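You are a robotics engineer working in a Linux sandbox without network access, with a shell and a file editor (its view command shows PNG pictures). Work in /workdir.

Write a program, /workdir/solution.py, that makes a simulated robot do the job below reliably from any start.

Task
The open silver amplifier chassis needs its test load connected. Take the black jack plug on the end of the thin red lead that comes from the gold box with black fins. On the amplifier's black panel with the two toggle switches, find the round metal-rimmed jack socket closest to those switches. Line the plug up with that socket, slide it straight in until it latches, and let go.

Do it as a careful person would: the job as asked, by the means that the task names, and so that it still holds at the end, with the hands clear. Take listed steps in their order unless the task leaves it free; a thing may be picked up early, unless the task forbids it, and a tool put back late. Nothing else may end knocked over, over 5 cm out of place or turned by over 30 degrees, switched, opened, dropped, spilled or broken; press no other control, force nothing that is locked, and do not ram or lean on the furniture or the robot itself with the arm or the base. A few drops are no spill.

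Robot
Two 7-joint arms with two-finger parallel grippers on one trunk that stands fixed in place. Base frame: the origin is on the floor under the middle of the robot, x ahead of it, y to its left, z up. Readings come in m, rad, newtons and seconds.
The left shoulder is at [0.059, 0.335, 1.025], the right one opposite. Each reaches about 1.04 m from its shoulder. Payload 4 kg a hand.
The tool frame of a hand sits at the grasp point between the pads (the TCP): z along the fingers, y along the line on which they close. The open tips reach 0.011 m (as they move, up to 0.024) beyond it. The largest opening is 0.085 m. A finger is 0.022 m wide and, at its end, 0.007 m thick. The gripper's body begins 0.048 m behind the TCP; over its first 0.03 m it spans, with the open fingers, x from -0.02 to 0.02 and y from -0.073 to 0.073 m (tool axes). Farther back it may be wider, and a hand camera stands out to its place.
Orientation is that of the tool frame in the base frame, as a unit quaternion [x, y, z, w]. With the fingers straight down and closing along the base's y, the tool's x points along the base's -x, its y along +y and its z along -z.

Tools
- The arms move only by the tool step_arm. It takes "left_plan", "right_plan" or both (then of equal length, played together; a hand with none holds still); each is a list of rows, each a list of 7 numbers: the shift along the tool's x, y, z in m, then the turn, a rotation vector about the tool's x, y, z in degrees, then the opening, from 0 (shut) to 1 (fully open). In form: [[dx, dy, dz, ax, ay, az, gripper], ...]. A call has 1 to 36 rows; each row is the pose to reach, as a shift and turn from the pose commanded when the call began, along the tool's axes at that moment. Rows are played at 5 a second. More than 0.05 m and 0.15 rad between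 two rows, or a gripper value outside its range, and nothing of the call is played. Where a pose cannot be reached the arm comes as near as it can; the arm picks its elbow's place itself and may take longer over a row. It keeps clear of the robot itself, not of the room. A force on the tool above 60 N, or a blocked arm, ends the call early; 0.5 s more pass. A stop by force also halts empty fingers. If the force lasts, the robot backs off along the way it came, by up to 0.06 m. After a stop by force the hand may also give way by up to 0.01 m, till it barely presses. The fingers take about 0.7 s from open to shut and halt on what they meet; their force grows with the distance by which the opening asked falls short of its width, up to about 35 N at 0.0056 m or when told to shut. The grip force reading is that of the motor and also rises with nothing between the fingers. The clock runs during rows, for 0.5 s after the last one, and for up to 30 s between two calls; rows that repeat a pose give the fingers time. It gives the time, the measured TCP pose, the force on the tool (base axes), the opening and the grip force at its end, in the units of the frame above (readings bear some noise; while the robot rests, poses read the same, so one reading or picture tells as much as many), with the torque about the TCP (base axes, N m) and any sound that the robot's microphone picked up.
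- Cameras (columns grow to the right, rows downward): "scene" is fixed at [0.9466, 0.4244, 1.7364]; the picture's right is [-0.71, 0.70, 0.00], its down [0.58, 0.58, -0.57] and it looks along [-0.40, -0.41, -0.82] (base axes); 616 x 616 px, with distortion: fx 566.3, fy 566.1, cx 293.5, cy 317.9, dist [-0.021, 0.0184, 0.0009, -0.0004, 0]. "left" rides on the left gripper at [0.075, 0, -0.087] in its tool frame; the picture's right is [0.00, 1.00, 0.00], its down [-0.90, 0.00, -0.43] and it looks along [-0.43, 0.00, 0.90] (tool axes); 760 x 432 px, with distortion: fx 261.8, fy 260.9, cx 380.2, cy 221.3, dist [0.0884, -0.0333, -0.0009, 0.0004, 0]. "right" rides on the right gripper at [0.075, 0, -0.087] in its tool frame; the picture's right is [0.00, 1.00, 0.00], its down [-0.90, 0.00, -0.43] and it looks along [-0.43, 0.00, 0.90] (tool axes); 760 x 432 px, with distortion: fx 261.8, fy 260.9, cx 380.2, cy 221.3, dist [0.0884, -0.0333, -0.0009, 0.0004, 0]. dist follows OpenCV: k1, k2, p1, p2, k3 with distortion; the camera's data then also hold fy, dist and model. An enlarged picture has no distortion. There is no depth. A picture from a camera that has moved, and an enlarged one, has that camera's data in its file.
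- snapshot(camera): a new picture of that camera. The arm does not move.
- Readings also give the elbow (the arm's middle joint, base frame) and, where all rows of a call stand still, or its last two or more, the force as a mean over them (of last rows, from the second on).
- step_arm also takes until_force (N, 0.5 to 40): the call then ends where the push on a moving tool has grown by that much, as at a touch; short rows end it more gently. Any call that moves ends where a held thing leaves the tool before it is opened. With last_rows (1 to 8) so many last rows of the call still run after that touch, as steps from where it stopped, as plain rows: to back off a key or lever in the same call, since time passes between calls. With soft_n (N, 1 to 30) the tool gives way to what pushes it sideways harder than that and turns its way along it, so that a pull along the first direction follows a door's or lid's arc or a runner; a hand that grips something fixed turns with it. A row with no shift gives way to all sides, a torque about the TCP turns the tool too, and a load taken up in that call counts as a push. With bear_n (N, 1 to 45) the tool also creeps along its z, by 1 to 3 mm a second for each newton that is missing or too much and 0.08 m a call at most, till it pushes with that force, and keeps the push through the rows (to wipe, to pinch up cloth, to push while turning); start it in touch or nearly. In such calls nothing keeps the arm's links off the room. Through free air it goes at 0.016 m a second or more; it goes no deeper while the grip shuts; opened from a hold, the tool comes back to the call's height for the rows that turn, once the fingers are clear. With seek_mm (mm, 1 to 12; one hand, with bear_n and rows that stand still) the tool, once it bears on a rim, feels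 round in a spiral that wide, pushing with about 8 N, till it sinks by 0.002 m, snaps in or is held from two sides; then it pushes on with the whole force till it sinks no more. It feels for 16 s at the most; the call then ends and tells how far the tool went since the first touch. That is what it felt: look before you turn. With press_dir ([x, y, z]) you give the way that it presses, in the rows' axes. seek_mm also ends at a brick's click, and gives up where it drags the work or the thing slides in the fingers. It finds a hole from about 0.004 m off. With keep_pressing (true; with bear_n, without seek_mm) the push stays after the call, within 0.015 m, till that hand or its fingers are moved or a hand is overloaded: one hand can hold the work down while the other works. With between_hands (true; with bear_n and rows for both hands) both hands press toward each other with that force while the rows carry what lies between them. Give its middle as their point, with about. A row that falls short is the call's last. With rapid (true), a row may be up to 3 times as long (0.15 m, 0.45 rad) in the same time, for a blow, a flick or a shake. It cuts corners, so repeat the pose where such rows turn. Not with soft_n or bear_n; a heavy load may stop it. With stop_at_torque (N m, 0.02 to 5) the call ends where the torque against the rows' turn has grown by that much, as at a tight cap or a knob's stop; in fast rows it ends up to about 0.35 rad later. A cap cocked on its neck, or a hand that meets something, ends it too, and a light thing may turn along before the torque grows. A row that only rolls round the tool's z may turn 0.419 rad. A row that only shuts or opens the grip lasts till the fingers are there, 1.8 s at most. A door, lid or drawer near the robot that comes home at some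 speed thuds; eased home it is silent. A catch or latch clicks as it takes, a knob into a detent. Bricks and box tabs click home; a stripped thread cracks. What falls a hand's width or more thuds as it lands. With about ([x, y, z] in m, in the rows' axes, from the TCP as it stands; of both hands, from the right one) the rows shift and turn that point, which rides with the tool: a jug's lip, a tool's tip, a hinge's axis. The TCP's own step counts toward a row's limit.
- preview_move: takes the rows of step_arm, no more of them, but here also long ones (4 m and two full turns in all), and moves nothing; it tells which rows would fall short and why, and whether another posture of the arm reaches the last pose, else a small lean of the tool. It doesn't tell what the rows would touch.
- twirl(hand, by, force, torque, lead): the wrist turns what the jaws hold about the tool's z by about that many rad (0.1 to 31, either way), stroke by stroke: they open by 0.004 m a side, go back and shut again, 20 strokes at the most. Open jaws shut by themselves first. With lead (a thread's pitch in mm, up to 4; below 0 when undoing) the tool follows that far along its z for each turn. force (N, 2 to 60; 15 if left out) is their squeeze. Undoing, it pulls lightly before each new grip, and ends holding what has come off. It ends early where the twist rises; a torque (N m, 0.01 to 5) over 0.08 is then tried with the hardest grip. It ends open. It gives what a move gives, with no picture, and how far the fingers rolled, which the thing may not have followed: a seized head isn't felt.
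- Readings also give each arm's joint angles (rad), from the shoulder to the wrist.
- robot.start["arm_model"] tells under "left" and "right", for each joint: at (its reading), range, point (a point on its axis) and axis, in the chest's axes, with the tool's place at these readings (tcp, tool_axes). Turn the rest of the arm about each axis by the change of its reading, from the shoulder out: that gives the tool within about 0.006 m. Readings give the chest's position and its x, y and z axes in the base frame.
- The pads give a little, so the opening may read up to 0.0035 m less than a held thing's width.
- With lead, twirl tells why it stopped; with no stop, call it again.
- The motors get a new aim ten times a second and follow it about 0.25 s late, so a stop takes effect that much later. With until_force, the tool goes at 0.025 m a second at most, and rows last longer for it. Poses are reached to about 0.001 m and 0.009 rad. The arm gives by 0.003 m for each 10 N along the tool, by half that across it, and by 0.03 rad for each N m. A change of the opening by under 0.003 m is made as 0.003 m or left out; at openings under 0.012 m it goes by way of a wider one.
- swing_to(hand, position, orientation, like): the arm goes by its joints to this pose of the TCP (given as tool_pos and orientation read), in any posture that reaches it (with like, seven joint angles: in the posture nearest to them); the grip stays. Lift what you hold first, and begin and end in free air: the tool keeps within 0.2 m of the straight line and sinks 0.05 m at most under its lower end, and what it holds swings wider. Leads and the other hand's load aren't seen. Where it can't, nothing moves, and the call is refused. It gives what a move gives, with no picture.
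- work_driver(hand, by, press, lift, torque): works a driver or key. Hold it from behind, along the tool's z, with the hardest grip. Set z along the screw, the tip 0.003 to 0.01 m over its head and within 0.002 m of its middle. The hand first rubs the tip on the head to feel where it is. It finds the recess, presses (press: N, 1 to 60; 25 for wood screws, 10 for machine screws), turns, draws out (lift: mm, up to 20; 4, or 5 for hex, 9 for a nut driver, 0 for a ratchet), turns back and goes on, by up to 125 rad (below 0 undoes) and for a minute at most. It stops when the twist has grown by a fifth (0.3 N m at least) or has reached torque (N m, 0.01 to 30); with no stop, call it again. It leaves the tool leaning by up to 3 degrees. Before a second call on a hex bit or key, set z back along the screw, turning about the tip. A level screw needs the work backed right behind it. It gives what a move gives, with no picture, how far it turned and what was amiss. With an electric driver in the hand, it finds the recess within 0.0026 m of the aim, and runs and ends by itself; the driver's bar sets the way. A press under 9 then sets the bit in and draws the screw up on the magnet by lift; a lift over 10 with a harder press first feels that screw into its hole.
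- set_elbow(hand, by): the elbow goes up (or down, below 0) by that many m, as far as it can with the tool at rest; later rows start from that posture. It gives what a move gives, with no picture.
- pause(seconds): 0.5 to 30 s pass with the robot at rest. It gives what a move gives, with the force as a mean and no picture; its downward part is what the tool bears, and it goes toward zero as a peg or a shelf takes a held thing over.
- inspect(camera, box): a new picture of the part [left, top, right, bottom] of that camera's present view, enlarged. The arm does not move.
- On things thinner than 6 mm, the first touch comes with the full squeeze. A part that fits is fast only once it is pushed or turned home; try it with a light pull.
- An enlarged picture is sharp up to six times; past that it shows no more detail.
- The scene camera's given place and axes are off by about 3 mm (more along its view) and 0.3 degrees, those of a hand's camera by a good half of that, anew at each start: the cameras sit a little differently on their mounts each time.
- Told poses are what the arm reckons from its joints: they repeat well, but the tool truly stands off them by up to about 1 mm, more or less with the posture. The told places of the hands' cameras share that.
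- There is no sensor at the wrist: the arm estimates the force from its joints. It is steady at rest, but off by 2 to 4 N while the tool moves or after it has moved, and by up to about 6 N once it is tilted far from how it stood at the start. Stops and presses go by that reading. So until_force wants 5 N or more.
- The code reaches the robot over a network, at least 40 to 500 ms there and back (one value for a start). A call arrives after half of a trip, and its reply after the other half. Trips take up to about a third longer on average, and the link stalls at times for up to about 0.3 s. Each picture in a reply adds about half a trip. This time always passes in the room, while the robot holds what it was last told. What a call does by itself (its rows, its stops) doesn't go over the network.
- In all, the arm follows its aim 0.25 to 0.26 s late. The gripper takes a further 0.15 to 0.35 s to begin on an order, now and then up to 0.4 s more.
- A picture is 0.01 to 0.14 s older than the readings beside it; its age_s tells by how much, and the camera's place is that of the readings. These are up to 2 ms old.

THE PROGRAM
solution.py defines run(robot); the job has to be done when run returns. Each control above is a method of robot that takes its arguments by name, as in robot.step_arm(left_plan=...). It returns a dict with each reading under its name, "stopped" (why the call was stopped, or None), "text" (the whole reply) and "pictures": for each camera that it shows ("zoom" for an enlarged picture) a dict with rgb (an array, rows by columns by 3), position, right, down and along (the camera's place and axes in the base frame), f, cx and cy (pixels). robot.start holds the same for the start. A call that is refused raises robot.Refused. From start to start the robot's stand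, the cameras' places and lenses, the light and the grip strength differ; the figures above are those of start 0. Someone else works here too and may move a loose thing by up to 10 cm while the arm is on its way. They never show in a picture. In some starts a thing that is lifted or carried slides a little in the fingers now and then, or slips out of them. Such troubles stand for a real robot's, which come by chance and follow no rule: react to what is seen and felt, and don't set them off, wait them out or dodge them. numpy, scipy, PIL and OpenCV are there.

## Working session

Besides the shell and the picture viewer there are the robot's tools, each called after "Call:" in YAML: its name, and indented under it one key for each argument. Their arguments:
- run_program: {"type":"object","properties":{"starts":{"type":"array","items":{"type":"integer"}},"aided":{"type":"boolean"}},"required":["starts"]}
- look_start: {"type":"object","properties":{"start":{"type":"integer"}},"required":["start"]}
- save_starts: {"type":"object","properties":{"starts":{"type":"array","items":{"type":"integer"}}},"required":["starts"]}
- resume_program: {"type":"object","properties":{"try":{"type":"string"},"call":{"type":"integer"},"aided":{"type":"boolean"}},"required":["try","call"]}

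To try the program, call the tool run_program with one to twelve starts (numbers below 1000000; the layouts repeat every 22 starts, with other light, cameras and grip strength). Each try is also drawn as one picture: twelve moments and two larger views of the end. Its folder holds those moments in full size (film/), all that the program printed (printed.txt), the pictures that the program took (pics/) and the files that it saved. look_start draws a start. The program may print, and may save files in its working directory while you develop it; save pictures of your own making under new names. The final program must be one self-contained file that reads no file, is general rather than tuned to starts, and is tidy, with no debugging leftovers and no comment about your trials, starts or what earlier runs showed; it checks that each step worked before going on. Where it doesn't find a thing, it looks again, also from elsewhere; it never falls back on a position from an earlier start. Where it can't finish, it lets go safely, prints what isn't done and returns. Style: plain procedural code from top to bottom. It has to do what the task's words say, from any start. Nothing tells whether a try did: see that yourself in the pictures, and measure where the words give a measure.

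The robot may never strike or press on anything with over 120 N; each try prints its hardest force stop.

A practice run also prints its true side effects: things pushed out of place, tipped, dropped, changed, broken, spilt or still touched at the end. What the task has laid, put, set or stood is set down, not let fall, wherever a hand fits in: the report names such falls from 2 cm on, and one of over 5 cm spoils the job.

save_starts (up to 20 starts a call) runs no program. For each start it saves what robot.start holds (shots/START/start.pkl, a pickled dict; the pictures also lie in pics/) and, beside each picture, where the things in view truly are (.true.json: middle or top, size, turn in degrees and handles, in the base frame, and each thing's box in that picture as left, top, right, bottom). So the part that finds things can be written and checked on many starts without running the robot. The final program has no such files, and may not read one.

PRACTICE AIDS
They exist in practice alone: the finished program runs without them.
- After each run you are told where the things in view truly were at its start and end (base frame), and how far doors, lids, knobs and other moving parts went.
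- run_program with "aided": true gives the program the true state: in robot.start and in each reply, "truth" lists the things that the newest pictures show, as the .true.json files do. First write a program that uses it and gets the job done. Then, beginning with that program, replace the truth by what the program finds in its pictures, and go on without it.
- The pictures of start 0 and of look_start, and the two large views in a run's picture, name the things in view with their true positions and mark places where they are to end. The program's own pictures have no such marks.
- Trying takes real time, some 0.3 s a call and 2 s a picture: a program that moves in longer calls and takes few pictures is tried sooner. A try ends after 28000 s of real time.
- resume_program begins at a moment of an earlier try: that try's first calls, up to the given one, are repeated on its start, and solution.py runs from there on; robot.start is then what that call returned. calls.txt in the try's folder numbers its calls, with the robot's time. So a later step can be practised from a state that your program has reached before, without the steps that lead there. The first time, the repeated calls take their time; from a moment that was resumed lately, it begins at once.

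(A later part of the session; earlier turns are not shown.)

View /workdir/pics/m.png

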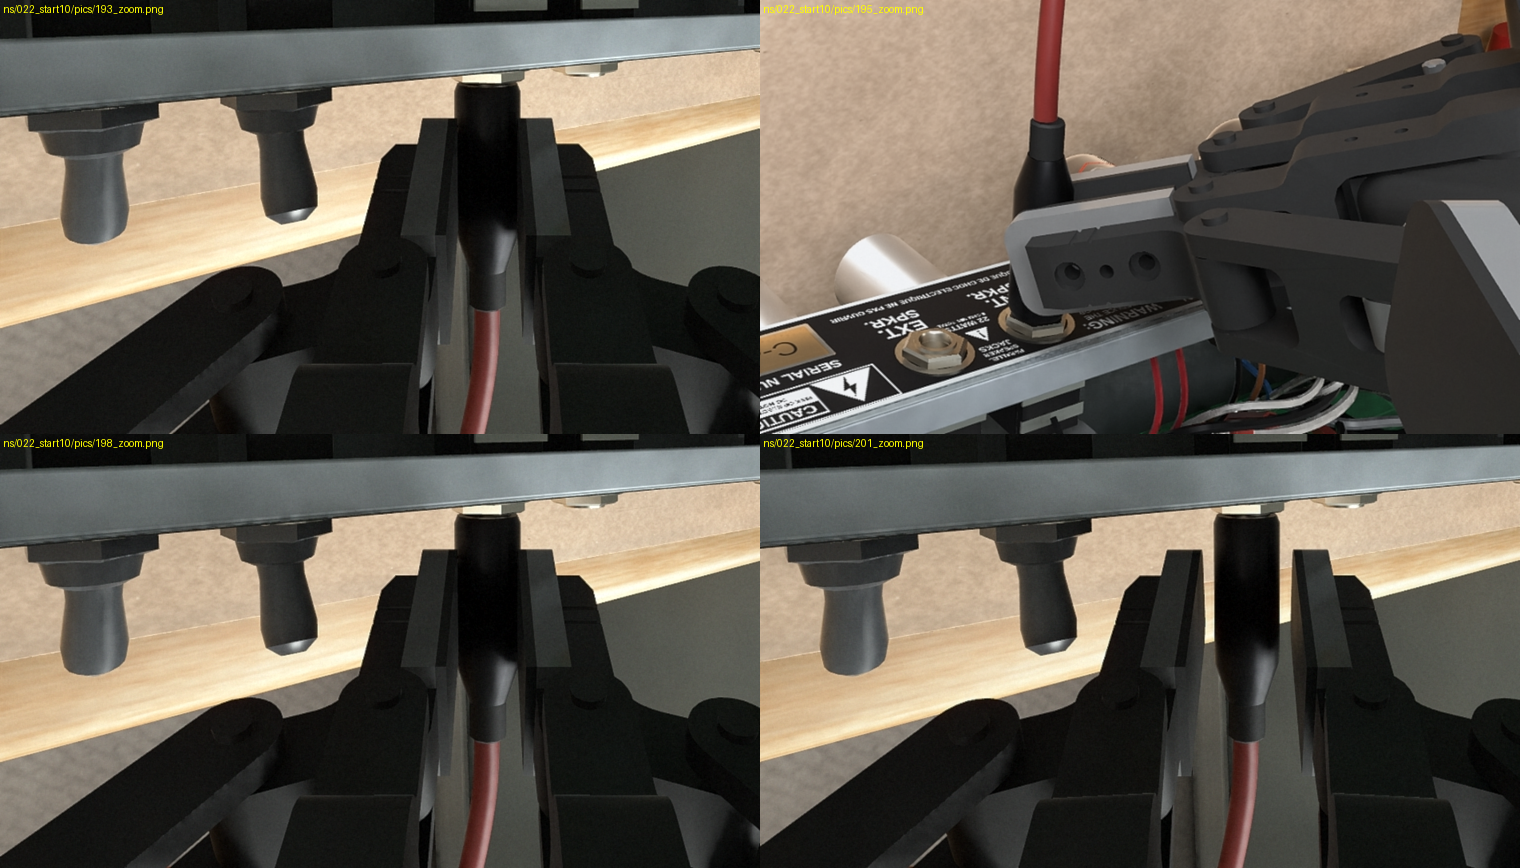

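```bash
cd /workdir; wc dev/sol.py; sed -n 1,330p dev/sol.py
```

```text
  664  4025 31442 dev/sol.py
"""Plugs the test load's jack plug into the amplifier socket that is closest to the toggle switches.

The right hand's camera finds the socket and then watches it from the side. The left hand picks the plug
up, lines it up as seen by both hand cameras, pushes it home and lets go.
"""
import cv2
import numpy as np
from numpy.linalg import norm
from scipy import ndimage
from scipy.spatial.transform import Rotation

AHEAD, LEFT, UP = np.eye(3)

# The jack plug, measured from its shoulder (the barrel's front face) toward the tip: (place, radius) in m.
BARREL = [(-0.0445, 0.0036), (-0.0375, 0.0036), (-0.0295, 0.0065), (-0.001, 0.0065)]
FRONT = [(0.0, 0.0058), (0.0, 0.0035)]
SHAFT = [(0.002, 0.00317), (0.022, 0.00317), (0.0239, 0.0022), (0.028, 0.00295), (0.031, 0.0007)]
SHAFT_LENGTH = 0.031
BARREL_RADIUS = 0.0065
WASHER_RADIUS = 0.0086      # a socket's metal rim
SOCKET_HEIGHT = 0.004       # how far its mouth stands out from the panel

PRINT_SIZE = np.array([0.035, 0.018])   # half the patch of the panel by which the socket is known again
PRINT_PITCH = 0.00025

CAMERA_PLACE = np.array([0.075, 0.0, -0.087])
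CAMERA_TILT = np.radians(25.45)
LEFT_SHOULDER = np.array([0.059, 0.335, 1.025])
GRASP_POSTURE = [0.1, 0.8, -0.1, 1.4, 0.75, 1.0, -2.2]
LEAN = np.radians(28)       # the hand leans back over the lead, so that it stays clear of the panel
HELD = np.array([[0.0152, 0.0, 0.0295], [np.cos(LEAN), 0.0, np.sin(LEAN)]])   # plug's shoulder and way, tool frame
AJAR = 0.38                 # the opening round the barrel

now = {}                    # the robot's newest readings


class NotDone(Exception):
    """A step has failed for good; the message says which."""


# ---------------------------------------------------------------- geometry

def unit(v):
    return v / norm(v, axis=-1, keepdims=True)


def frame(z, x_hint):
    """Axes (as columns) with the given z, and x as near to x_hint as can be."""
    z = unit(z)
    x = unit(x_hint - z * (x_hint @ z))
    return np.column_stack([x, np.cross(z, x), z])


def direction(yaw):
    return np.stack([np.cos(yaw), np.sin(yaw), 0 * yaw], -1)


def circle(count):
    return direction(np.arange(count) * 2 * np.pi / count)[:, :2]


def grid(*axes):
    return np.stack(np.meshgrid(*axes, indexing="ij"), -1).reshape(-1, len(axes))


def best_of(score, tries):
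    values = np.concatenate([score(tries[k:k + 1000]) for k in range(0, len(tries), 1000)])
    return tries[values.argmax()], values.max()


def search(score, start, reach, step, rounds=3):
    """The best parameters within reach of start, and their score: a full grid, then ever finer ones."""
    counts = np.round(np.divide(reach, step))
    best, value = best_of(score, start + step * grid(*[np.arange(-n, n + 1) for n in counts]))
    for k in range(1, rounds + 1):
        best, value = best_of(score, best + np.divide(step, 2 ** k) * grid(*[np.arange(-2, 3)] * len(step)))
    return best, value


# ---------------------------------------------------------------- pictures

def view(picture):
    """A picture as an ideal pinhole view."""
    lens = np.array([[picture["f"], 0, picture["cx"]], [0, picture.get("fy", picture["f"]), picture["cy"]], [0, 0, 1]])
    rgb = picture["rgb"]
    if "dist" in picture:
        rgb = cv2.undistort(rgb, lens, np.array(picture["dist"], float))
    return {"rgb": rgb, "grey": cv2.cvtColor(rgb, cv2.COLOR_RGB2GRAY), "eye": np.array(picture["position"], float),
            "matrix": lens @ np.array([picture["right"], picture["down"], picture["along"]])}


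def project(v, points):
    q = (points - v["eye"]) @ v["matrix"].T
    return q[..., :2] / np.maximum(q[..., 2:], 1e-6)


def rays(v, pixels):
    return unit(np.column_stack([pixels, np.ones(len(pixels))]) @ np.linalg.inv(v["matrix"]).T)


def sample(v, image, points):
    """The values of one of the view's images at points of the room; nan outside the picture."""
    pixels = project(v, points).astype(np.float32).reshape(-1, points.shape[-2], 2)
    values = cv2.remap(image.astype(np.float32), pixels, None, cv2.INTER_LINEAR, borderValue=[np.nan] * 4)
    return values.reshape(points.shape[:-1] + image.shape[2:])


def triangulate(a, pixels_a, b, pixels_b):
    """Where the rays of two views pass each other, and by what angle they miss."""
    p, q, base = rays(a, pixels_a), rays(b, pixels_b), b["eye"] - a["eye"]
    cos = (p * q).sum(1)
    s = (p @ base - cos * (q @ base)) / np.maximum(1 - cos ** 2, 1e-9)
    on_a, on_b = a["eye"] + s[:, None] * p, b["eye"] + (s * cos - q @ base)[:, None] * q
    return (on_a + on_b) / 2, norm(on_a - on_b, axis=1) / np.maximum(s, 1e-6)


def point_cloud(a, b):
    """The places of the features that two views share."""
    sift = cv2.SIFT_create(contrastThreshold=0.01)
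    (keys_a, marks_a), (keys_b, marks_b) = [sift.detectAndCompute(v["grey"], None) for v in (a, b)]
    if min(len(keys_a), len(keys_b)) < 20:
        return np.zeros((0, 3))
    pairs = [m for m, n in cv2.BFMatcher().knnMatch(marks_a, marks_b, k=2) if m.distance < 0.8 * n.distance]
    points, miss = triangulate(a, np.reshape([keys_a[m.queryIdx].pt for m in pairs], (-1, 2)),
                               b, np.reshape([keys_b[m.trainIdx].pt for m in pairs], (-1, 2)))
    return points[miss < 0.005]


# ---------------------------------------------------------------- seeing the amplifier

def see_circuit_board(a, b):
    """The middle of the open chassis' green board, from two views."""
    middles = []
    for v in (a, b):
        red, green, blue = np.moveaxis(cv2.blur(v["rgb"], (3, 3)).astype(float), 2, 0)
        mask = (green > 1.3 * red + 10) & (green > 1.12 * blue + 5)
        labels, count = ndimage.label(ndimage.binary_closing(mask, np.ones((11, 11))))
        areas = ndimage.sum(mask & (labels > 0), labels, range(count + 1))
        if areas.max() < 1200:
            return None
        middles.append(np.argwhere(labels == areas.argmax()).mean(0)[None, ::-1])
    point, miss = triangulate(a, middles[0], b, middles[1])
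    return point[0] if miss[0] < 0.05 and 0.2 < norm(point[0] - a["eye"]) < 0.9 else None


def see_panel(a, b, near):
    """The upright printed face near a place: its middle and its axes (along, up, inward)."""
    points = point_cloud(a, b)
    points = points[(np.abs(points - near) < [0.2, 0.35, 0.08]).all(1)]
    if len(points) < 40:
        return None
    flat, best = points[:, :2], np.zeros(len(points), bool)
    for i, j in np.random.default_rng(0).integers(len(points), size=(400, 2)):
        line = flat[j] - flat[i]
        on_line = np.abs((flat - flat[i]) @ [-line[1], line[0]]) < 0.001 * norm(line)
        if on_line.sum() > best.sum():
            best = on_line
    if best.sum() < 40:
        return None
    for _ in range(3):
        middle = points[best].mean(0)
        normal = np.linalg.svd(flat[best] - middle[:2], full_matrices=False)[2][1]
        best = np.abs((flat - middle[:2]) @ normal) < 0.001
    inward = np.append(normal, 0) * np.sign(normal @ (middle - a["eye"])[:2])
    return middle, np.column_stack([np.cross(UP, inward), UP, inward])


def face_points(middle, axes, half_length, half_height, pitch):
    """A raster of points on the panel."""
    along, up = np.meshgrid(np.arange(-half_length, half_length, pitch), np.arange(-half_height, half_height, pitch))
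    return middle + along[..., None] * axes[:, 0] + up[..., None] * axes[:, 1]


def see_washers(views, middle, axes):
    """Round bright washers on the black panel: their places, how clear each is, and which have a dark hole."""
    pitch = 0.0005
    points = face_points(middle, axes, 0.22, 0.035, pitch)
    edges, holes = [], []
    for v in views:
        face = np.log(sample(v, v["grey"], points) + 10)
        rings = {mm: np.array([np.roll(face, (-round(dy), -round(dx)), (0, 1)) for dx, dy in circle(32) * mm / 1000 / pitch])
                 for mm in np.arange(6, 12.5, 0.5)}
        edges.append([np.nan_to_num(np.clip((rings[mm - 1] - rings[mm + 1]) / 0.6, -1, 1)).mean(0) for mm in np.arange(8, 11, 0.5)])
        holes.append(np.median(rings[6], 0) - ndimage.minimum_filter(cv2.blur(np.nan_to_num(face), (5, 5)), 5))
    score = np.mean(edges, 0).max(0)
    found = (score == ndimage.maximum_filter(score, 31)) & (score > 0.6)
    return points[found], score[found], np.mean(holes, 0)[found] > 0.8


def see_socket(views, middle, axes):
    """The socket that is closest to the pair of toggle switches."""
    places, scores, hollow = see_washers(views, middle, axes)
    sockets = places[hollow & (scores > 0.75)]
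    solid = np.flatnonzero(~hollow)
    pairs = [[i, j] for i in solid for j in solid
             if 0.018 < (places[j] - places[i]) @ axes[:, 0] < 0.05 and abs(places[j, 2] - places[i, 2]) < 0.004]
    switches = max(pairs, key=lambda pair: scores[pair].sum(), default=None)
    dbg('washers', np.round(scores[hollow], 2), np.round(np.sort(scores[~hollow])[::-1][:4], 2), switches and np.round(scores[switches], 2)) #D
    if switches is None or scores[switches].mean() < 0.75 or not len(sockets):
        return None
    return sockets[norm(sockets - places[switches].mean(0), axis=1).argmin()]


def see_rim(v, near, axes):
    """The exact middle of a socket's washer on the panel."""
    spokes = circle(72) @ axes[:, :2].T

    def edge(tries):
        middles = (near + tries[:, :2] @ axes[:, :2].T)[:, None]
        inside, outside = [sample(v, v["grey"], middles + (tries[:, 2, None, None] + d) * spokes) for d in (-0.0002, 0.0002)]
        return np.nan_to_num(np.tanh((inside - outside) / 60)).mean(1)

    best, score = search(edge, [0, 0, WASHER_RADIUS], [0.004, 0.004, 0.0004], [0.0002] * 3)
    dbg('rim', np.round(best * 1000, 2), round(score, 2)) #D
    return near + axes[:, :2] @ best[:2] if score > 0.45 else None


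def print_pattern(v, points):
    """The fine light and dark of the print at a raster of points on the panel."""
    face = np.log(np.nan_to_num(sample(v, v["grey"], points)) + 30)
    return np.tanh(4 * (cv2.GaussianBlur(face, (0, 0), 1.2) - cv2.GaussianBlur(face, (0, 0), 6)))


def describe_socket(v, washer, axes, panel_height):
    """A socket as seen from straight ahead: its mouth, the panel's axes, and the print round it."""
    middle = np.array([*washer[:2], panel_height])
    return {"washer": washer, "mouth": washer - SOCKET_HEIGHT * axes[:, 2], "axes": axes, "middle": middle,
            "print": print_pattern(v, face_points(middle, axes, *PRINT_SIZE, PRINT_PITCH))}


def see_washer_again(v, socket):
    """The place on the panel's plane at which a view shows the socket, as told by the print round it."""
    axes, margin = socket["axes"], 0.024
    seen = print_pattern(v, face_points(socket["middle"], axes, *PRINT_SIZE + margin, PRINT_PITCH))
    column, row = cv2.minMaxLoc(cv2.matchTemplate(seen, socket["print"], cv2.TM_CCOEFF_NORMED))[3]
    try:
        score, warp = cv2.findTransformECC(socket["print"], seen, np.float32([[1, 0, column], [0, 1, row]]), cv2.MOTION_AFFINE)
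    except cv2.error:
        return None
    pixel = ((socket["washer"] - socket["middle"]) @ axes[:, :2] + PRINT_SIZE) / PRINT_PITCH
    offset = (warp @ [*pixel, 1] - pixel) * PRINT_PITCH - margin
    dbg(' tie', round(score, 2), np.round(offset * 1000, 2), np.round(warp[:, :2].ravel(), 3)) #D
    return socket["washer"] + axes[:, :2] @ offset if score > 0.35 and norm(warp[:, :2] - np.eye(2)) < 0.25 else None


def camera_error(v, socket):
    """The least shift of a view's told place that brings the socket to where it was first seen."""
    seen = see_washer_again(v, socket)
    if seen is None:
        return None
    sight = unit(seen - v["eye"])
    return (socket["washer"] - seen) @ (np.eye(3) - np.outer(sight, sight))


# ---------------------------------------------------------------- seeing the plug

def beside(v, shoulders, ways, places):
    """Points at (place, offset) on both sides of plug poses, in the plane that faces the view."""
    across = unit(np.cross(ways, shoulders - v["eye"]))
    places = np.concatenate([places, places * [1, -1]])
    return shoulders[:, None] + places[:, :1] * ways[:, None] + places[:, 1:] * across[:, None]


def black_and_red(v):
    """How black and how red each pixel is, 0 to 1."""
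    rgb = cv2.GaussianBlur(v["rgb"].astype(np.float32), (0, 0), 0.7)
    red, green, blue = np.moveaxis(rgb, 2, 0)
    black = np.clip(1.6 - 3 * rgb.max(2) / np.percentile(rgb.max(2), 75), 0, 1)
    redness = (red - green - 1.5 * np.maximum(green - blue, 0)) / (red + 20)
    return black, np.clip(redness * 4, 0, 1)


def plug_likeness(v, black, red, shoulders, ways):
    """A black barrel of the right size that lies free, with a thin red lead at its back."""
    def mean(image, along, across):
        return np.nan_to_num(sample(v, image, beside(v, shoulders, ways, grid(along, across)))).mean(1)

    barrel = mean(black, np.linspace(-0.03, -0.003, 7), [0.0015, 0.004])
    boot = mean(black, [-0.044, -0.04, -0.036], [0.001])
    flanks = mean(black, np.linspace(-0.045, 0, 7), [0.0105])
    ahead = mean(black, [0.004, 0.009, 0.016], [0.0055])
    lead = mean(red, [-0.052, -0.056, -0.06], [0.0007]) - mean(red, [-0.052, -0.056, -0.06], [0.008])
    return np.minimum(barrel + 0.5 * boot - flanks - 0.5 * ahead, 3 * lead) / 1.5 + 0.2 * barrel


def see_lying_plug(views, height):
    """The plug on a top of about the given height: its shoulder and the way that it points."""
    images = [black_and_red(v) for v in views]

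    def likeness(tries, count=len(views)):
        ways = direction(tries[:, 3])
        return np.mean([plug_likeness(views[k], *images[k], tries[:, :3] + 0.02 * ways, ways) for k in range(count)], 0)

    v, (black, red) = views[0], images[0]
    scale = norm(v["matrix"][0]) / (v["eye"][2] - height)
    near_red = ndimage.distance_transform_edt(red < 0.4) < 0.035 * scale
    depth = ndimage.distance_transform_edt(black > 0.5)
    spots = np.argwhere(near_red & (depth > 0.002 * scale) & (depth < 0.008 * scale) & (depth == ndimage.maximum_filter(depth, 3)))
    if not len(spots):
        return None
    lines = rays(v, spots[::len(spots) // 600 + 1, ::-1])
    middles = v["eye"] + lines * (height + BARREL_RADIUS - v["eye"][2]) / np.minimum(lines[:, 2:], -0.1)
    yaws = np.arange(0, 2 * np.pi, 0.1)
    best, _ = best_of(lambda t: likeness(t, 1), np.column_stack([np.repeat(middles, len(yaws), 0), np.tile(yaws, len(middles))]))
    slide = np.append((best[:3] - v["eye"]) / (best[2] - v["eye"][2]), 0)
    best, _ = best_of(likeness, best + np.arange(-0.03, 0.04, 0.002)[:, None] * slide)
    best, score = search(likeness, best, [0.004, 0.004, 0.002, 0.1], [0.001, 0.001, 0.002, 0.05], 1)
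    dbg('lying', np.round(best, 4), round(score, 2)) #D
    return (best[:3] + 0.02 * direction(best[3]), direction(best[3])) if score > 0.6 else None


def top_height(a, b):
    """The height of the table top that two views show."""
    heights = point_cloud(a, b)[:, 2]
    heights = heights[(heights > 0.4) & (heights < a["eye"][2] - 0.15)]
    if len(heights) < 10:
        return None
    votes = (np.abs(heights - heights[:, None]) < 0.003).sum(1)
    return np.median(heights[np.abs(heights - heights[votes.argmax()]) < 0.004])


def outline(profile, spacing, depth):
    """Pairs of points (place, radius) just inside and just outside a turned profile."""
    points, normals = [], []
    for a, b in zip(np.array(profile[:-1]), np.array(profile[1:])):
        count = max(1, int(norm(b - a) / spacing))
        points += [a + (b - a) * (k + 0.5) / count for k in range(count)]
        normals += [unit(np.array([a[1] - b[1], b[0] - a[0]])) * depth] * count
    return np.subtract(points, normals), np.add(points, normals)
```

```bash
cd /workdir; sed -n 330,900p dev/sol.py
```

```text
def fit_outline(v, shoulder, way, reach, turn):
    """Slides and turns the plug across a view till its outline fits: its shoulder, its way and the score."""
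    shade = np.log(cv2.GaussianBlur(v["rgb"].astype(np.float32), (0, 0), 0.7) + 20)
    black = black_and_red(v)[0]
    across = unit(np.cross(way, shoulder - v["eye"]))
    shaft, barrel, front = outline(SHAFT, 0.001, 0.0003), outline(BARREL, 0.002, 0.0004), outline(FRONT, 0.001, 0.0007)

    def poses(tries):
        ways = unit(way + tries[:, 2:] * across)
        return shoulder + tries[:, :1] * across + tries[:, 1:2] * way, ways

    def fit(tries):
        def contrast(image, sides):
            inside, outside = [sample(v, image, beside(v, *poses(tries), side)) for side in sides]
            return np.nan_to_num(inside - outside)

        metal = np.tanh(norm(contrast(shade, shaft), axis=2) / 0.4)
        return metal.mean(1) + contrast(black, barrel).mean(1) + 0.3 * contrast(black, front).mean(1)

    best, score = search(fit, np.zeros(3), [reach, reach, turn], [0.0004, 0.001, 0.02])
    shoulders, ways = poses(best[None])
    dbg(' outline', np.round(best * [1000, 1000, 57.3], 2), round(score, 2)) #D
    return shoulders[0], ways[0], score


def see_held_plug(views, shoulder, way):
    """The held plug's shoulder and way, from two views and a first guess."""
    for reach, turn in ((0.009, 0.3), (0.002, 0.04)):
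        shoulders, ways, scores = map(np.array, zip(*[fit_outline(v, shoulder, way, reach, turn) for v in views]))
        if scores.min() < 0.4:
            return None
        normals = unit(np.cross(ways, shoulders - [v["eye"] for v in views]))
        line = unit(np.cross(*normals))
        way = line * np.sign(line @ way)
        shoulder = np.linalg.solve([*normals, way], [*(normals * shoulders).sum(1), shoulders.mean(0) @ way])
    return shoulder, way


# ---------------------------------------------------------------- moving and looking

def pose(hand):
    return np.array(now[hand + "_tool_pos"], float), Rotation.from_quat(now[hand + "_orientation"]).as_matrix()


def step(robot, hand, rows, **options):
    now.update(robot.step_arm(**{hand + "_plan": np.array(rows, float).tolist()}, **options))


def move(robot, hand, position, axes, opening, pace=0.04, **options):
    """Goes straight to a pose, by pace m a row; true if it got there."""
    here, turned = pose(hand)
    shift, turn = turned.T @ (position - here), Rotation.from_matrix(turned.T @ axes).as_rotvec()
    count = min(36, int(max(norm(shift), norm(turn) / 3) / pace) + 1)
    step(robot, hand, [[*shift * k / count, *np.degrees(turn) * k / count, opening] for k in range(1, count + 1)], **options)
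    if now["stopped"] or norm(pose(hand)[0] - position) > 0.003: dbg('  short', hand, np.round(position, 3), np.round(pose(hand)[0] - position, 4), now["stopped"]) #D
    return not now["stopped"] and norm(pose(hand)[0] - position) < 0.005


def look(robot, hand, target=None, times=1):
    """A view from a hand's camera, enlarged round a target if one is given."""
    v = view(robot.snapshot(camera=hand)["pictures"][hand])
    if target is None:
        return v
    size = np.array(v["grey"].shape[::-1])
    half = size / times / 2
    middle = np.clip(project(v, target), half, size - half)
    return view(robot.inspect(camera=hand, box=[int(c) for c in (*middle - half, *middle + half)])["pictures"]["zoom"])


def aim(robot, hand, eye, target, top):
    """Takes a hand's camera to a place and points it at a target, with the picture's top toward top."""
    axes = frame(target - eye, top) @ Rotation.from_rotvec([0, CAMERA_TILT, 0]).as_matrix()
    move(robot, hand, eye - axes @ CAMERA_PLACE, axes, 1)


def look_from(robot, hand, eye, target, top, times=1):
    aim(robot, hand, eye, target, top)
    return look(robot, hand, target if times > 1 else None, times)


def nudge(robot, socket, shift, pace=0.01, **options):
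    """Shifts the left hand's commanded pose (along, up, in), without turning it."""
    shift = pose("left")[1].T @ socket["axes"] @ shift
    count = int(norm(shift) / pace) + 1
    step(robot, "left", [[*shift * k / count, 0, 0, 0, 0] for k in range(1, count + 1)], **options)


def rest(robot, seconds=1.0):
    now.update(robot.pause(seconds=seconds))


def holding():
    return abs(now["left_opening"] - 2 * BARREL_RADIUS) < 0.003


def grip_axes(way, roll=0.0):
    """The tool's axes for holding a plug that points this way, rolled about it from upright toward its left."""
    back = UP * np.cos(roll) + np.cross(UP, way) * np.sin(roll)
    return frame(way * np.sin(LEAN) - back * np.cos(LEAN), way)


def grasp_point(shoulder, way):
    """Where the TCP goes so that the fingers' ends clear the table and stay behind the plug's shoulder."""
    return shoulder - grip_axes(way) @ HELD[0]


def plug_pose(socket, held, place, roll):
    """The tool's pose that has the held plug straight, with its tip at a place (along, up, in) from the mouth."""
    inward = socket["axes"][:, 2]
    axes = grip_axes(inward, roll) @ Rotation.align_vectors([HELD[1]], [held[1]])[0].as_matrix()
    return socket["mouth"] + socket["axes"] @ place - SHAFT_LENGTH * inward - axes @ held[0], axes


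def tip_place(socket, held):
    """Where the held plug's tip is (along, up, in) from the socket's mouth."""
    position, axes = pose("left")
    return (position + axes @ (held[0] + SHAFT_LENGTH * held[1]) - socket["mouth"]) @ socket["axes"]


def least_roll(socket):
    """The hand rolls toward its own shoulder only as far as its reach asks, to stay clear of the switches."""
    for roll in np.radians(np.arange(25, 50)):
        position, axes = plug_pose(socket, HELD, [0, 0, SHAFT_LENGTH], roll)
        if norm(position - 0.31 * axes[:, 2] - LEFT_SHOULDER) < 0.715:
            break
    return roll


# ---------------------------------------------------------------- the steps of the job

def find_socket(robot):
    """Finds the wanted socket, and leaves the right camera watching it from above and from the right."""
    for y, lift in ((-0.28, 0.0), (-0.16, 0.02), (-0.42, 0.04), (-0.28, -0.02)):
        board = see_circuit_board(*[look_from(robot, "right", np.array([0.45, y + dy, 1.18]), np.array([0.85, y + dy, 0.92]), -UP)
                                    for dy in (0.06, -0.06)])
        if board is None:
            continue
        views = [look_from(robot, "right", board + [-0.37, dy, 0.065 + lift], board + [-0.12, dy, 0.025], -UP, 2) for dy in (-0.03, 0.06)]
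        panel = see_panel(*views, board)
        if panel is None:
            continue
        middle, axes = panel
        washer = see_socket(views, middle, axes)
        if washer is None:
            continue
        front = look_from(robot, "right", washer - 0.23 * axes[:, 2], washer, -UP, 5)
        washer = see_rim(front, washer, axes)
        if washer is None:
            continue
        move(robot, "right", pose("right")[0] + 0.15 * UP, pose("right")[1], 1)
        aim(robot, "right", washer + axes @ [-0.17, 0.21, -0.144], washer + axes @ [-0.02, -0.02, -0.084], -axes[:, 2])
        side = look(robot, "right", washer, 5)
        seen = see_washer_again(side, describe_socket(front, washer, axes, middle[2]))
        if seen is None:
            continue
        washer = triangulate(front, project(front, washer[None]), side, project(side, seen[None]))[0][0]
        washer = see_rim(front, washer, axes)
        if washer is not None:
            print('socket', np.round(washer, 4), round(np.degrees(np.arctan2(axes[1, 2], axes[0, 2])), 2)) #D
            return describe_socket(front, washer, axes, middle[2])
    raise NotDone("the socket next to the toggle switches was not found")


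def find_plug(robot):
    """The lying plug's shoulder and the way that it points."""
    for x, y in ((0.57, 0.31), (0.5, 0.12), (0.5, 0.48)):
        views = [look_from(robot, "left", np.array([x, y + dy, 1.1]), np.array([x + 0.12, y + dy, 0.75]), -AHEAD) for dy in (-0.06, 0.06)]
        height = top_height(*views)
        plug = None if height is None else see_lying_plug(views, height)
        if plug is not None:
            return plug
    raise NotDone("the plug was not found")


def check_lying_plug(robot, shoulder, way):
    """The lying plug's pose from close above, or None if it is no longer there."""
    v = look(robot, "left", shoulder - 0.01 * way, 2)
    seen, way, _ = fit_outline(v, shoulder, way, 0.009, 0.2)
    if plug_likeness(v, *black_and_red(v), seen[None], way[None])[0] < 0.6:
        return None
    return v["eye"] + (seen - v["eye"]) * (shoulder[2] - v["eye"][2]) / (seen[2] - v["eye"][2]), unit(way * [1, 1, 0])


def pick_up(robot):
    """Grips the plug by its barrel and lifts it; gives the hand's pose over the spot, or None if it was missed."""
    plug = find_plug(robot)
    now.update(robot.swing_to(hand="left", position=(grasp_point(*plug) + 0.08 * UP).tolist(), like=GRASP_POSTURE,
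                              orientation=Rotation.from_matrix(grip_axes(plug[1])).as_quat().tolist()))
    for height in (0.025, 0.02):
        plug = check_lying_plug(robot, *plug)
        if plug is None:
            return None
        move(robot, "left", grasp_point(*plug) + height * UP, grip_axes(plug[1]), AJAR, 0.02)
    move(robot, "left", grasp_point(*plug) - 0.02 * UP, grip_axes(plug[1]), AJAR, 0.002, until_force=6)
    move(robot, "left", pose("left")[0] + 0.001 * UP, grip_axes(plug[1]), AJAR)
    plug = check_lying_plug(robot, plug[0] + (pose("left")[0] - grasp_point(*plug)) * UP, plug[1])
    if plug is not None:
        move(robot, "left", grasp_point(*plug), grip_axes(plug[1]), AJAR)
        step(robot, "left", np.zeros((1, 7)))
        print('grip', np.round(pose("left")[0], 3), now['left_opening'], now['left_grip_force']) #D
    move(robot, "left", pose("left")[0] + 0.04 * UP, pose("left")[1], 0 if holding() else AJAR, 0.015)
    return pose("left") if holding() else None


def socket_unmoved(robot, socket):
    error = camera_error(look(robot, "right", socket["washer"], 5), socket)
    return error is not None and norm(error) < 0.004


def waiting_pose(socket):
    """Beyond the amplifier's end, low over the bench."""
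    return plug_pose(socket, HELD, [0.3, -0.04, -0.05], 0.0)


def carry(robot, socket):
    """Takes the plug along the bench to in front of the socket; gives the socket, found anew if it was moved."""
    for waiting in (True, False):
        if not socket_unmoved(robot, socket):
            socket = find_socket(robot)
        goal = waiting_pose(socket) if waiting else plug_pose(socket, HELD, [0, 0, -0.045], least_roll(socket))
        if holding():
            move(robot, "left", *goal, 0, 0.025)
            if now["stopped"]: print('carry', now["stopped"], np.round(pose("left")[0], 3)) #D
    return socket


def measure_held(robot, socket, held):
    """The plug's shoulder and way in the tool's frame, as the two hand cameras see it beside the socket."""
    rest(robot, 1.5)
    position, axes = pose("left")
    shoulder, way = position + axes @ held[0], axes @ held[1]
    errors = [camera_error(look(robot, hand, socket["washer"], times), socket) for hand, times in (("right", 5), ("left", 3))]
    if any(error is None for error in errors):
        return None
    views = [look(robot, "right", shoulder - 0.008 * way, 5), look(robot, "left", shoulder + 0.012 * way, 3.5)]
    plug = see_held_plug([dict(v, eye=v["eye"] + error) for v, error in zip(views, errors)], shoulder, way)
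    return None if plug is None else np.array([plug[0] - position, plug[1]]) @ axes


def line_up(robot, socket, held):
    """Sets the plug on the socket's axis, a little in front of it; gives its pose in the hand, if that is fit to push."""
    for _ in range(2):
        held = measure_held(robot, socket, held) if holding() else None
        if held is not None: print('held', np.round(held[0] * 1000, 1), np.round(np.degrees(held[1] - HELD[1]), 1)) #D
        if held is None or (held[0] - HELD[0]) @ HELD[1] < -0.006 or norm(held[1] - HELD[1]) > np.radians(14):
            return None
        move(robot, "left", *plug_pose(socket, held, [0, 0, -0.025], least_roll(socket)), 0, 0.01)
    return held


def slide_in(robot, socket, held, offset):
    """Slides the tip into the hole with a light touch; true if it got past the rim."""
    steps = 6
    for k in range(steps):      # each stop lands a little off, so the sideways error is averaged over them
        place = tip_place(socket, held)
        nudge(robot, socket, [*(offset - place[:2]) / (k + 1), (-0.002 - place[2]) / (steps - k)])
        rest(robot, 0.5)
    nudge(robot, socket, [0, 0, 0.014], 0.001, until_force=5)
    print('slide', np.round(offset * 1000, 1), np.round(tip_place(socket, held) * 1000, 1)) #D
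    return tip_place(socket, held)[2] > 0.006


def enter(robot, socket):
    """Gets the plug's tip into the socket, measuring anew after a few misses; gives its pose in the hand."""
    held = HELD
    for side in (1, -1, 1.5, -1.5):
        held = line_up(robot, socket, held)
        if held is None:
            return None
        for offset in (np.zeros(2), *0.0006 * side * circle(3)):
            if slide_in(robot, socket, held, offset):
                return held
            nudge(robot, socket, [0, 0, -0.025 - tip_place(socket, held)[2]])
    return None


def push_home(robot, socket):
    """Pushes straight on, a little harder each time, and eases off; true if the latch was heard."""
    for force in (16, 20, 23, 26):
        step(robot, "left", np.zeros((12, 7)), bear_n=force, soft_n=2, press_dir=(pose("left")[1].T @ socket["axes"][:, 2]).tolist())
        latched = "heard: snap" in now["text"]
        if latched:
            break
    step(robot, "left", np.zeros((12, 7)), soft_n=1)
    print('push', force, latched, now.get('left_mean force')) #D
    return latched


def let_go(robot, way):
    """Opens only a little, as the switches are near, and draws the hand back over the lead."""
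    before = pose("left")[0] #D
    step(robot, "left", [[0, 0, 0, 0, 0, 0, 0.21]])
    position, axes = pose("left")
    print('spring', np.round((position - before) @ axes * 1000, 1)) #D
    move(robot, "left", position - 0.012 * (axes[:, 2] + way), axes, 0.21, 0.004)
    move(robot, "left", position - 0.012 * way - 0.12 * axes[:, 2], axes, AJAR, 0.02)


def seated(robot, socket):
    """Whether the right camera shows the barrel right against the socket's mouth."""
    inward = socket["axes"][:, 2]
    v = look(robot, "right", socket["mouth"] - 0.015 * inward, 5)
    error = camera_error(v, socket)
    if error is None:
        return False
    shoulder, _, score = fit_outline(dict(v, eye=v["eye"] + error), socket["mouth"], inward, 0.012, 0.1)
    print('seated', np.round((shoulder - socket["mouth"]) @ socket["axes"] * 1000, 1), round(score, 2)) #D
    return score > 0.6 and norm(shoulder - socket["mouth"]) < 0.003


def run(robot):
    now.update(robot.start)
    socket = find_socket(robot)
    spot = pick_up(robot)
    if spot is None:
        print('MISSED'); return
    socket = carry(robot, socket)
    held = enter(robot, socket)
    if held is None:
        print('NO ENTRY', now["left_opening"]); rest(robot, 3); robot.snapshot(camera="scene"); return
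    push_home(robot, socket)
    let_go(robot, socket["axes"][:, 2])
    seated(robot, socket)


def T(robot, cam): #D
    if 'truth' not in robot.start: return #D
    for t in robot.snapshot(camera=cam).get('truth', []): #D
        if t['name'] == 'speaker plug': q, Q = pose('left'); print('   truth', t['centre'], t['tilt'], np.round(Q.T @ (t['centre'] - q) * 1000)) #D


def dbg(*a, **k): #D
    open('dbg.txt', 'a').write(' '.join(map(str, a)) + '\n') #D
```

```bash
cd /workdir; cat dev/ik.py; cat dev/ld.py; ls dev; ls runs 2>/dev/null | tail -5; ls
```

```text
import sys; sys.path.insert(0,'dev')
from lib import *
from scipy.optimize import least_squares
S=pickle.load(open('shots/0/start.pkl','rb'))
def fk(m,q,chest=np.array([0,0,1.0248])):
    R=np.eye(3); t=np.zeros(3); pts=[]
    for a,p,ax,qq in zip(m['at'],m['point'],m['axis'],q):
        p=np.array(p); pts.append(R@p+t+chest)
        Q=Rot.from_rotvec(unit(ax)*(qq-a)).as_matrix()
        t=t+R@(p-Q@p); R=R@Q
    return R@m['tcp']+t+chest, R@np.array(m['tool_axes']).T, np.array(pts)
def ik(hand,p,R,q0):
    m=S['arm_model'][hand]; rg=np.array(m['range'])
    def f(q):
        a,A,_=fk(m,q); return np.r_[a-p,0.3*Rot.from_matrix(A.T@R).as_rotvec(),0.001*(q-q0)]
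    s=least_squares(f,np.clip(q0,rg[:,0]+1e-3,rg[:,1]-1e-3),bounds=(rg[:,0],rg[:,1]))
    return s.x,np.linalg.norm(s.fun[:6]),fk(m,s.x)[2]
def hold(a,t,r):
    a=unit(a); up=unit(np.array([0,0,1.])-a*a[2]); side=np.cross(up,a)
    n=up*np.cos(r)+side*np.sin(r)
    return frame(a*np.sin(t)-n*np.cos(t), a*np.cos(t)+n*np.sin(t))
if __name__=='__main__':
  np.set_printoptions(precision=2,suppress=True,linewidth=200)
  for t in (30,40,50):
   for r in (45,60):
    for dy in (0,-0.1):
      print('t',t,'r',r,'dy',dy)
      q=np.array([-0.3,0.85,-0.3,1.1,0.35,1.4,-1.7])
      T=np.radians(t)
      for P,a,rr in (([0.628,0.42+dy,0.765],[0,1,0],0),([0.55,0.3+dy,0.85],[1,1,0],0),([0.55,0.15+dy,0.85],[1,0,0],0),([0.6,-0.05+dy,0.9],[1,0,0],r),([0.62,-0.274+dy,0.9],[1,0,0],r),([0.665,-0.274+dy,0.9],[1,0,0],r)):
        q,e,pts=ik('left',np.array(P),hold(a,T,np.radians(rr)),q)
        print('  ',P,q,round(e,4),'elbow',pts[3],'wrist',pts[5])
import json,glob,cv2,numpy as np
def load(f):
    f=f[:-4] if f.endswith('.png') else f
    d=json.load(open(f+'.json')); d={k:np.array(v) if isinstance(v,list) else v for k,v in d.items()}; d['rgb']=cv2.imread(f+'.png')[...,::-1].copy(); return d
def pics(run): return sorted(glob.glob(run+'/pics/*.png'))
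e1.py
e2.py
e3.py
e4.py
e5.py
e6.py
e7.py
eB.py
eC.py
eD.py
ik.py
ld.py
lib.py
mont.py
sol.py
t1.py
t2.py
t3.py
t4.py
t5.py
t6.py
t7.py
t8.py
vis.py
019_start15
019_start16
020_start11
021_start11
022_start10
dev
pics
runs
shots
solution.py
start0
tab.py
```

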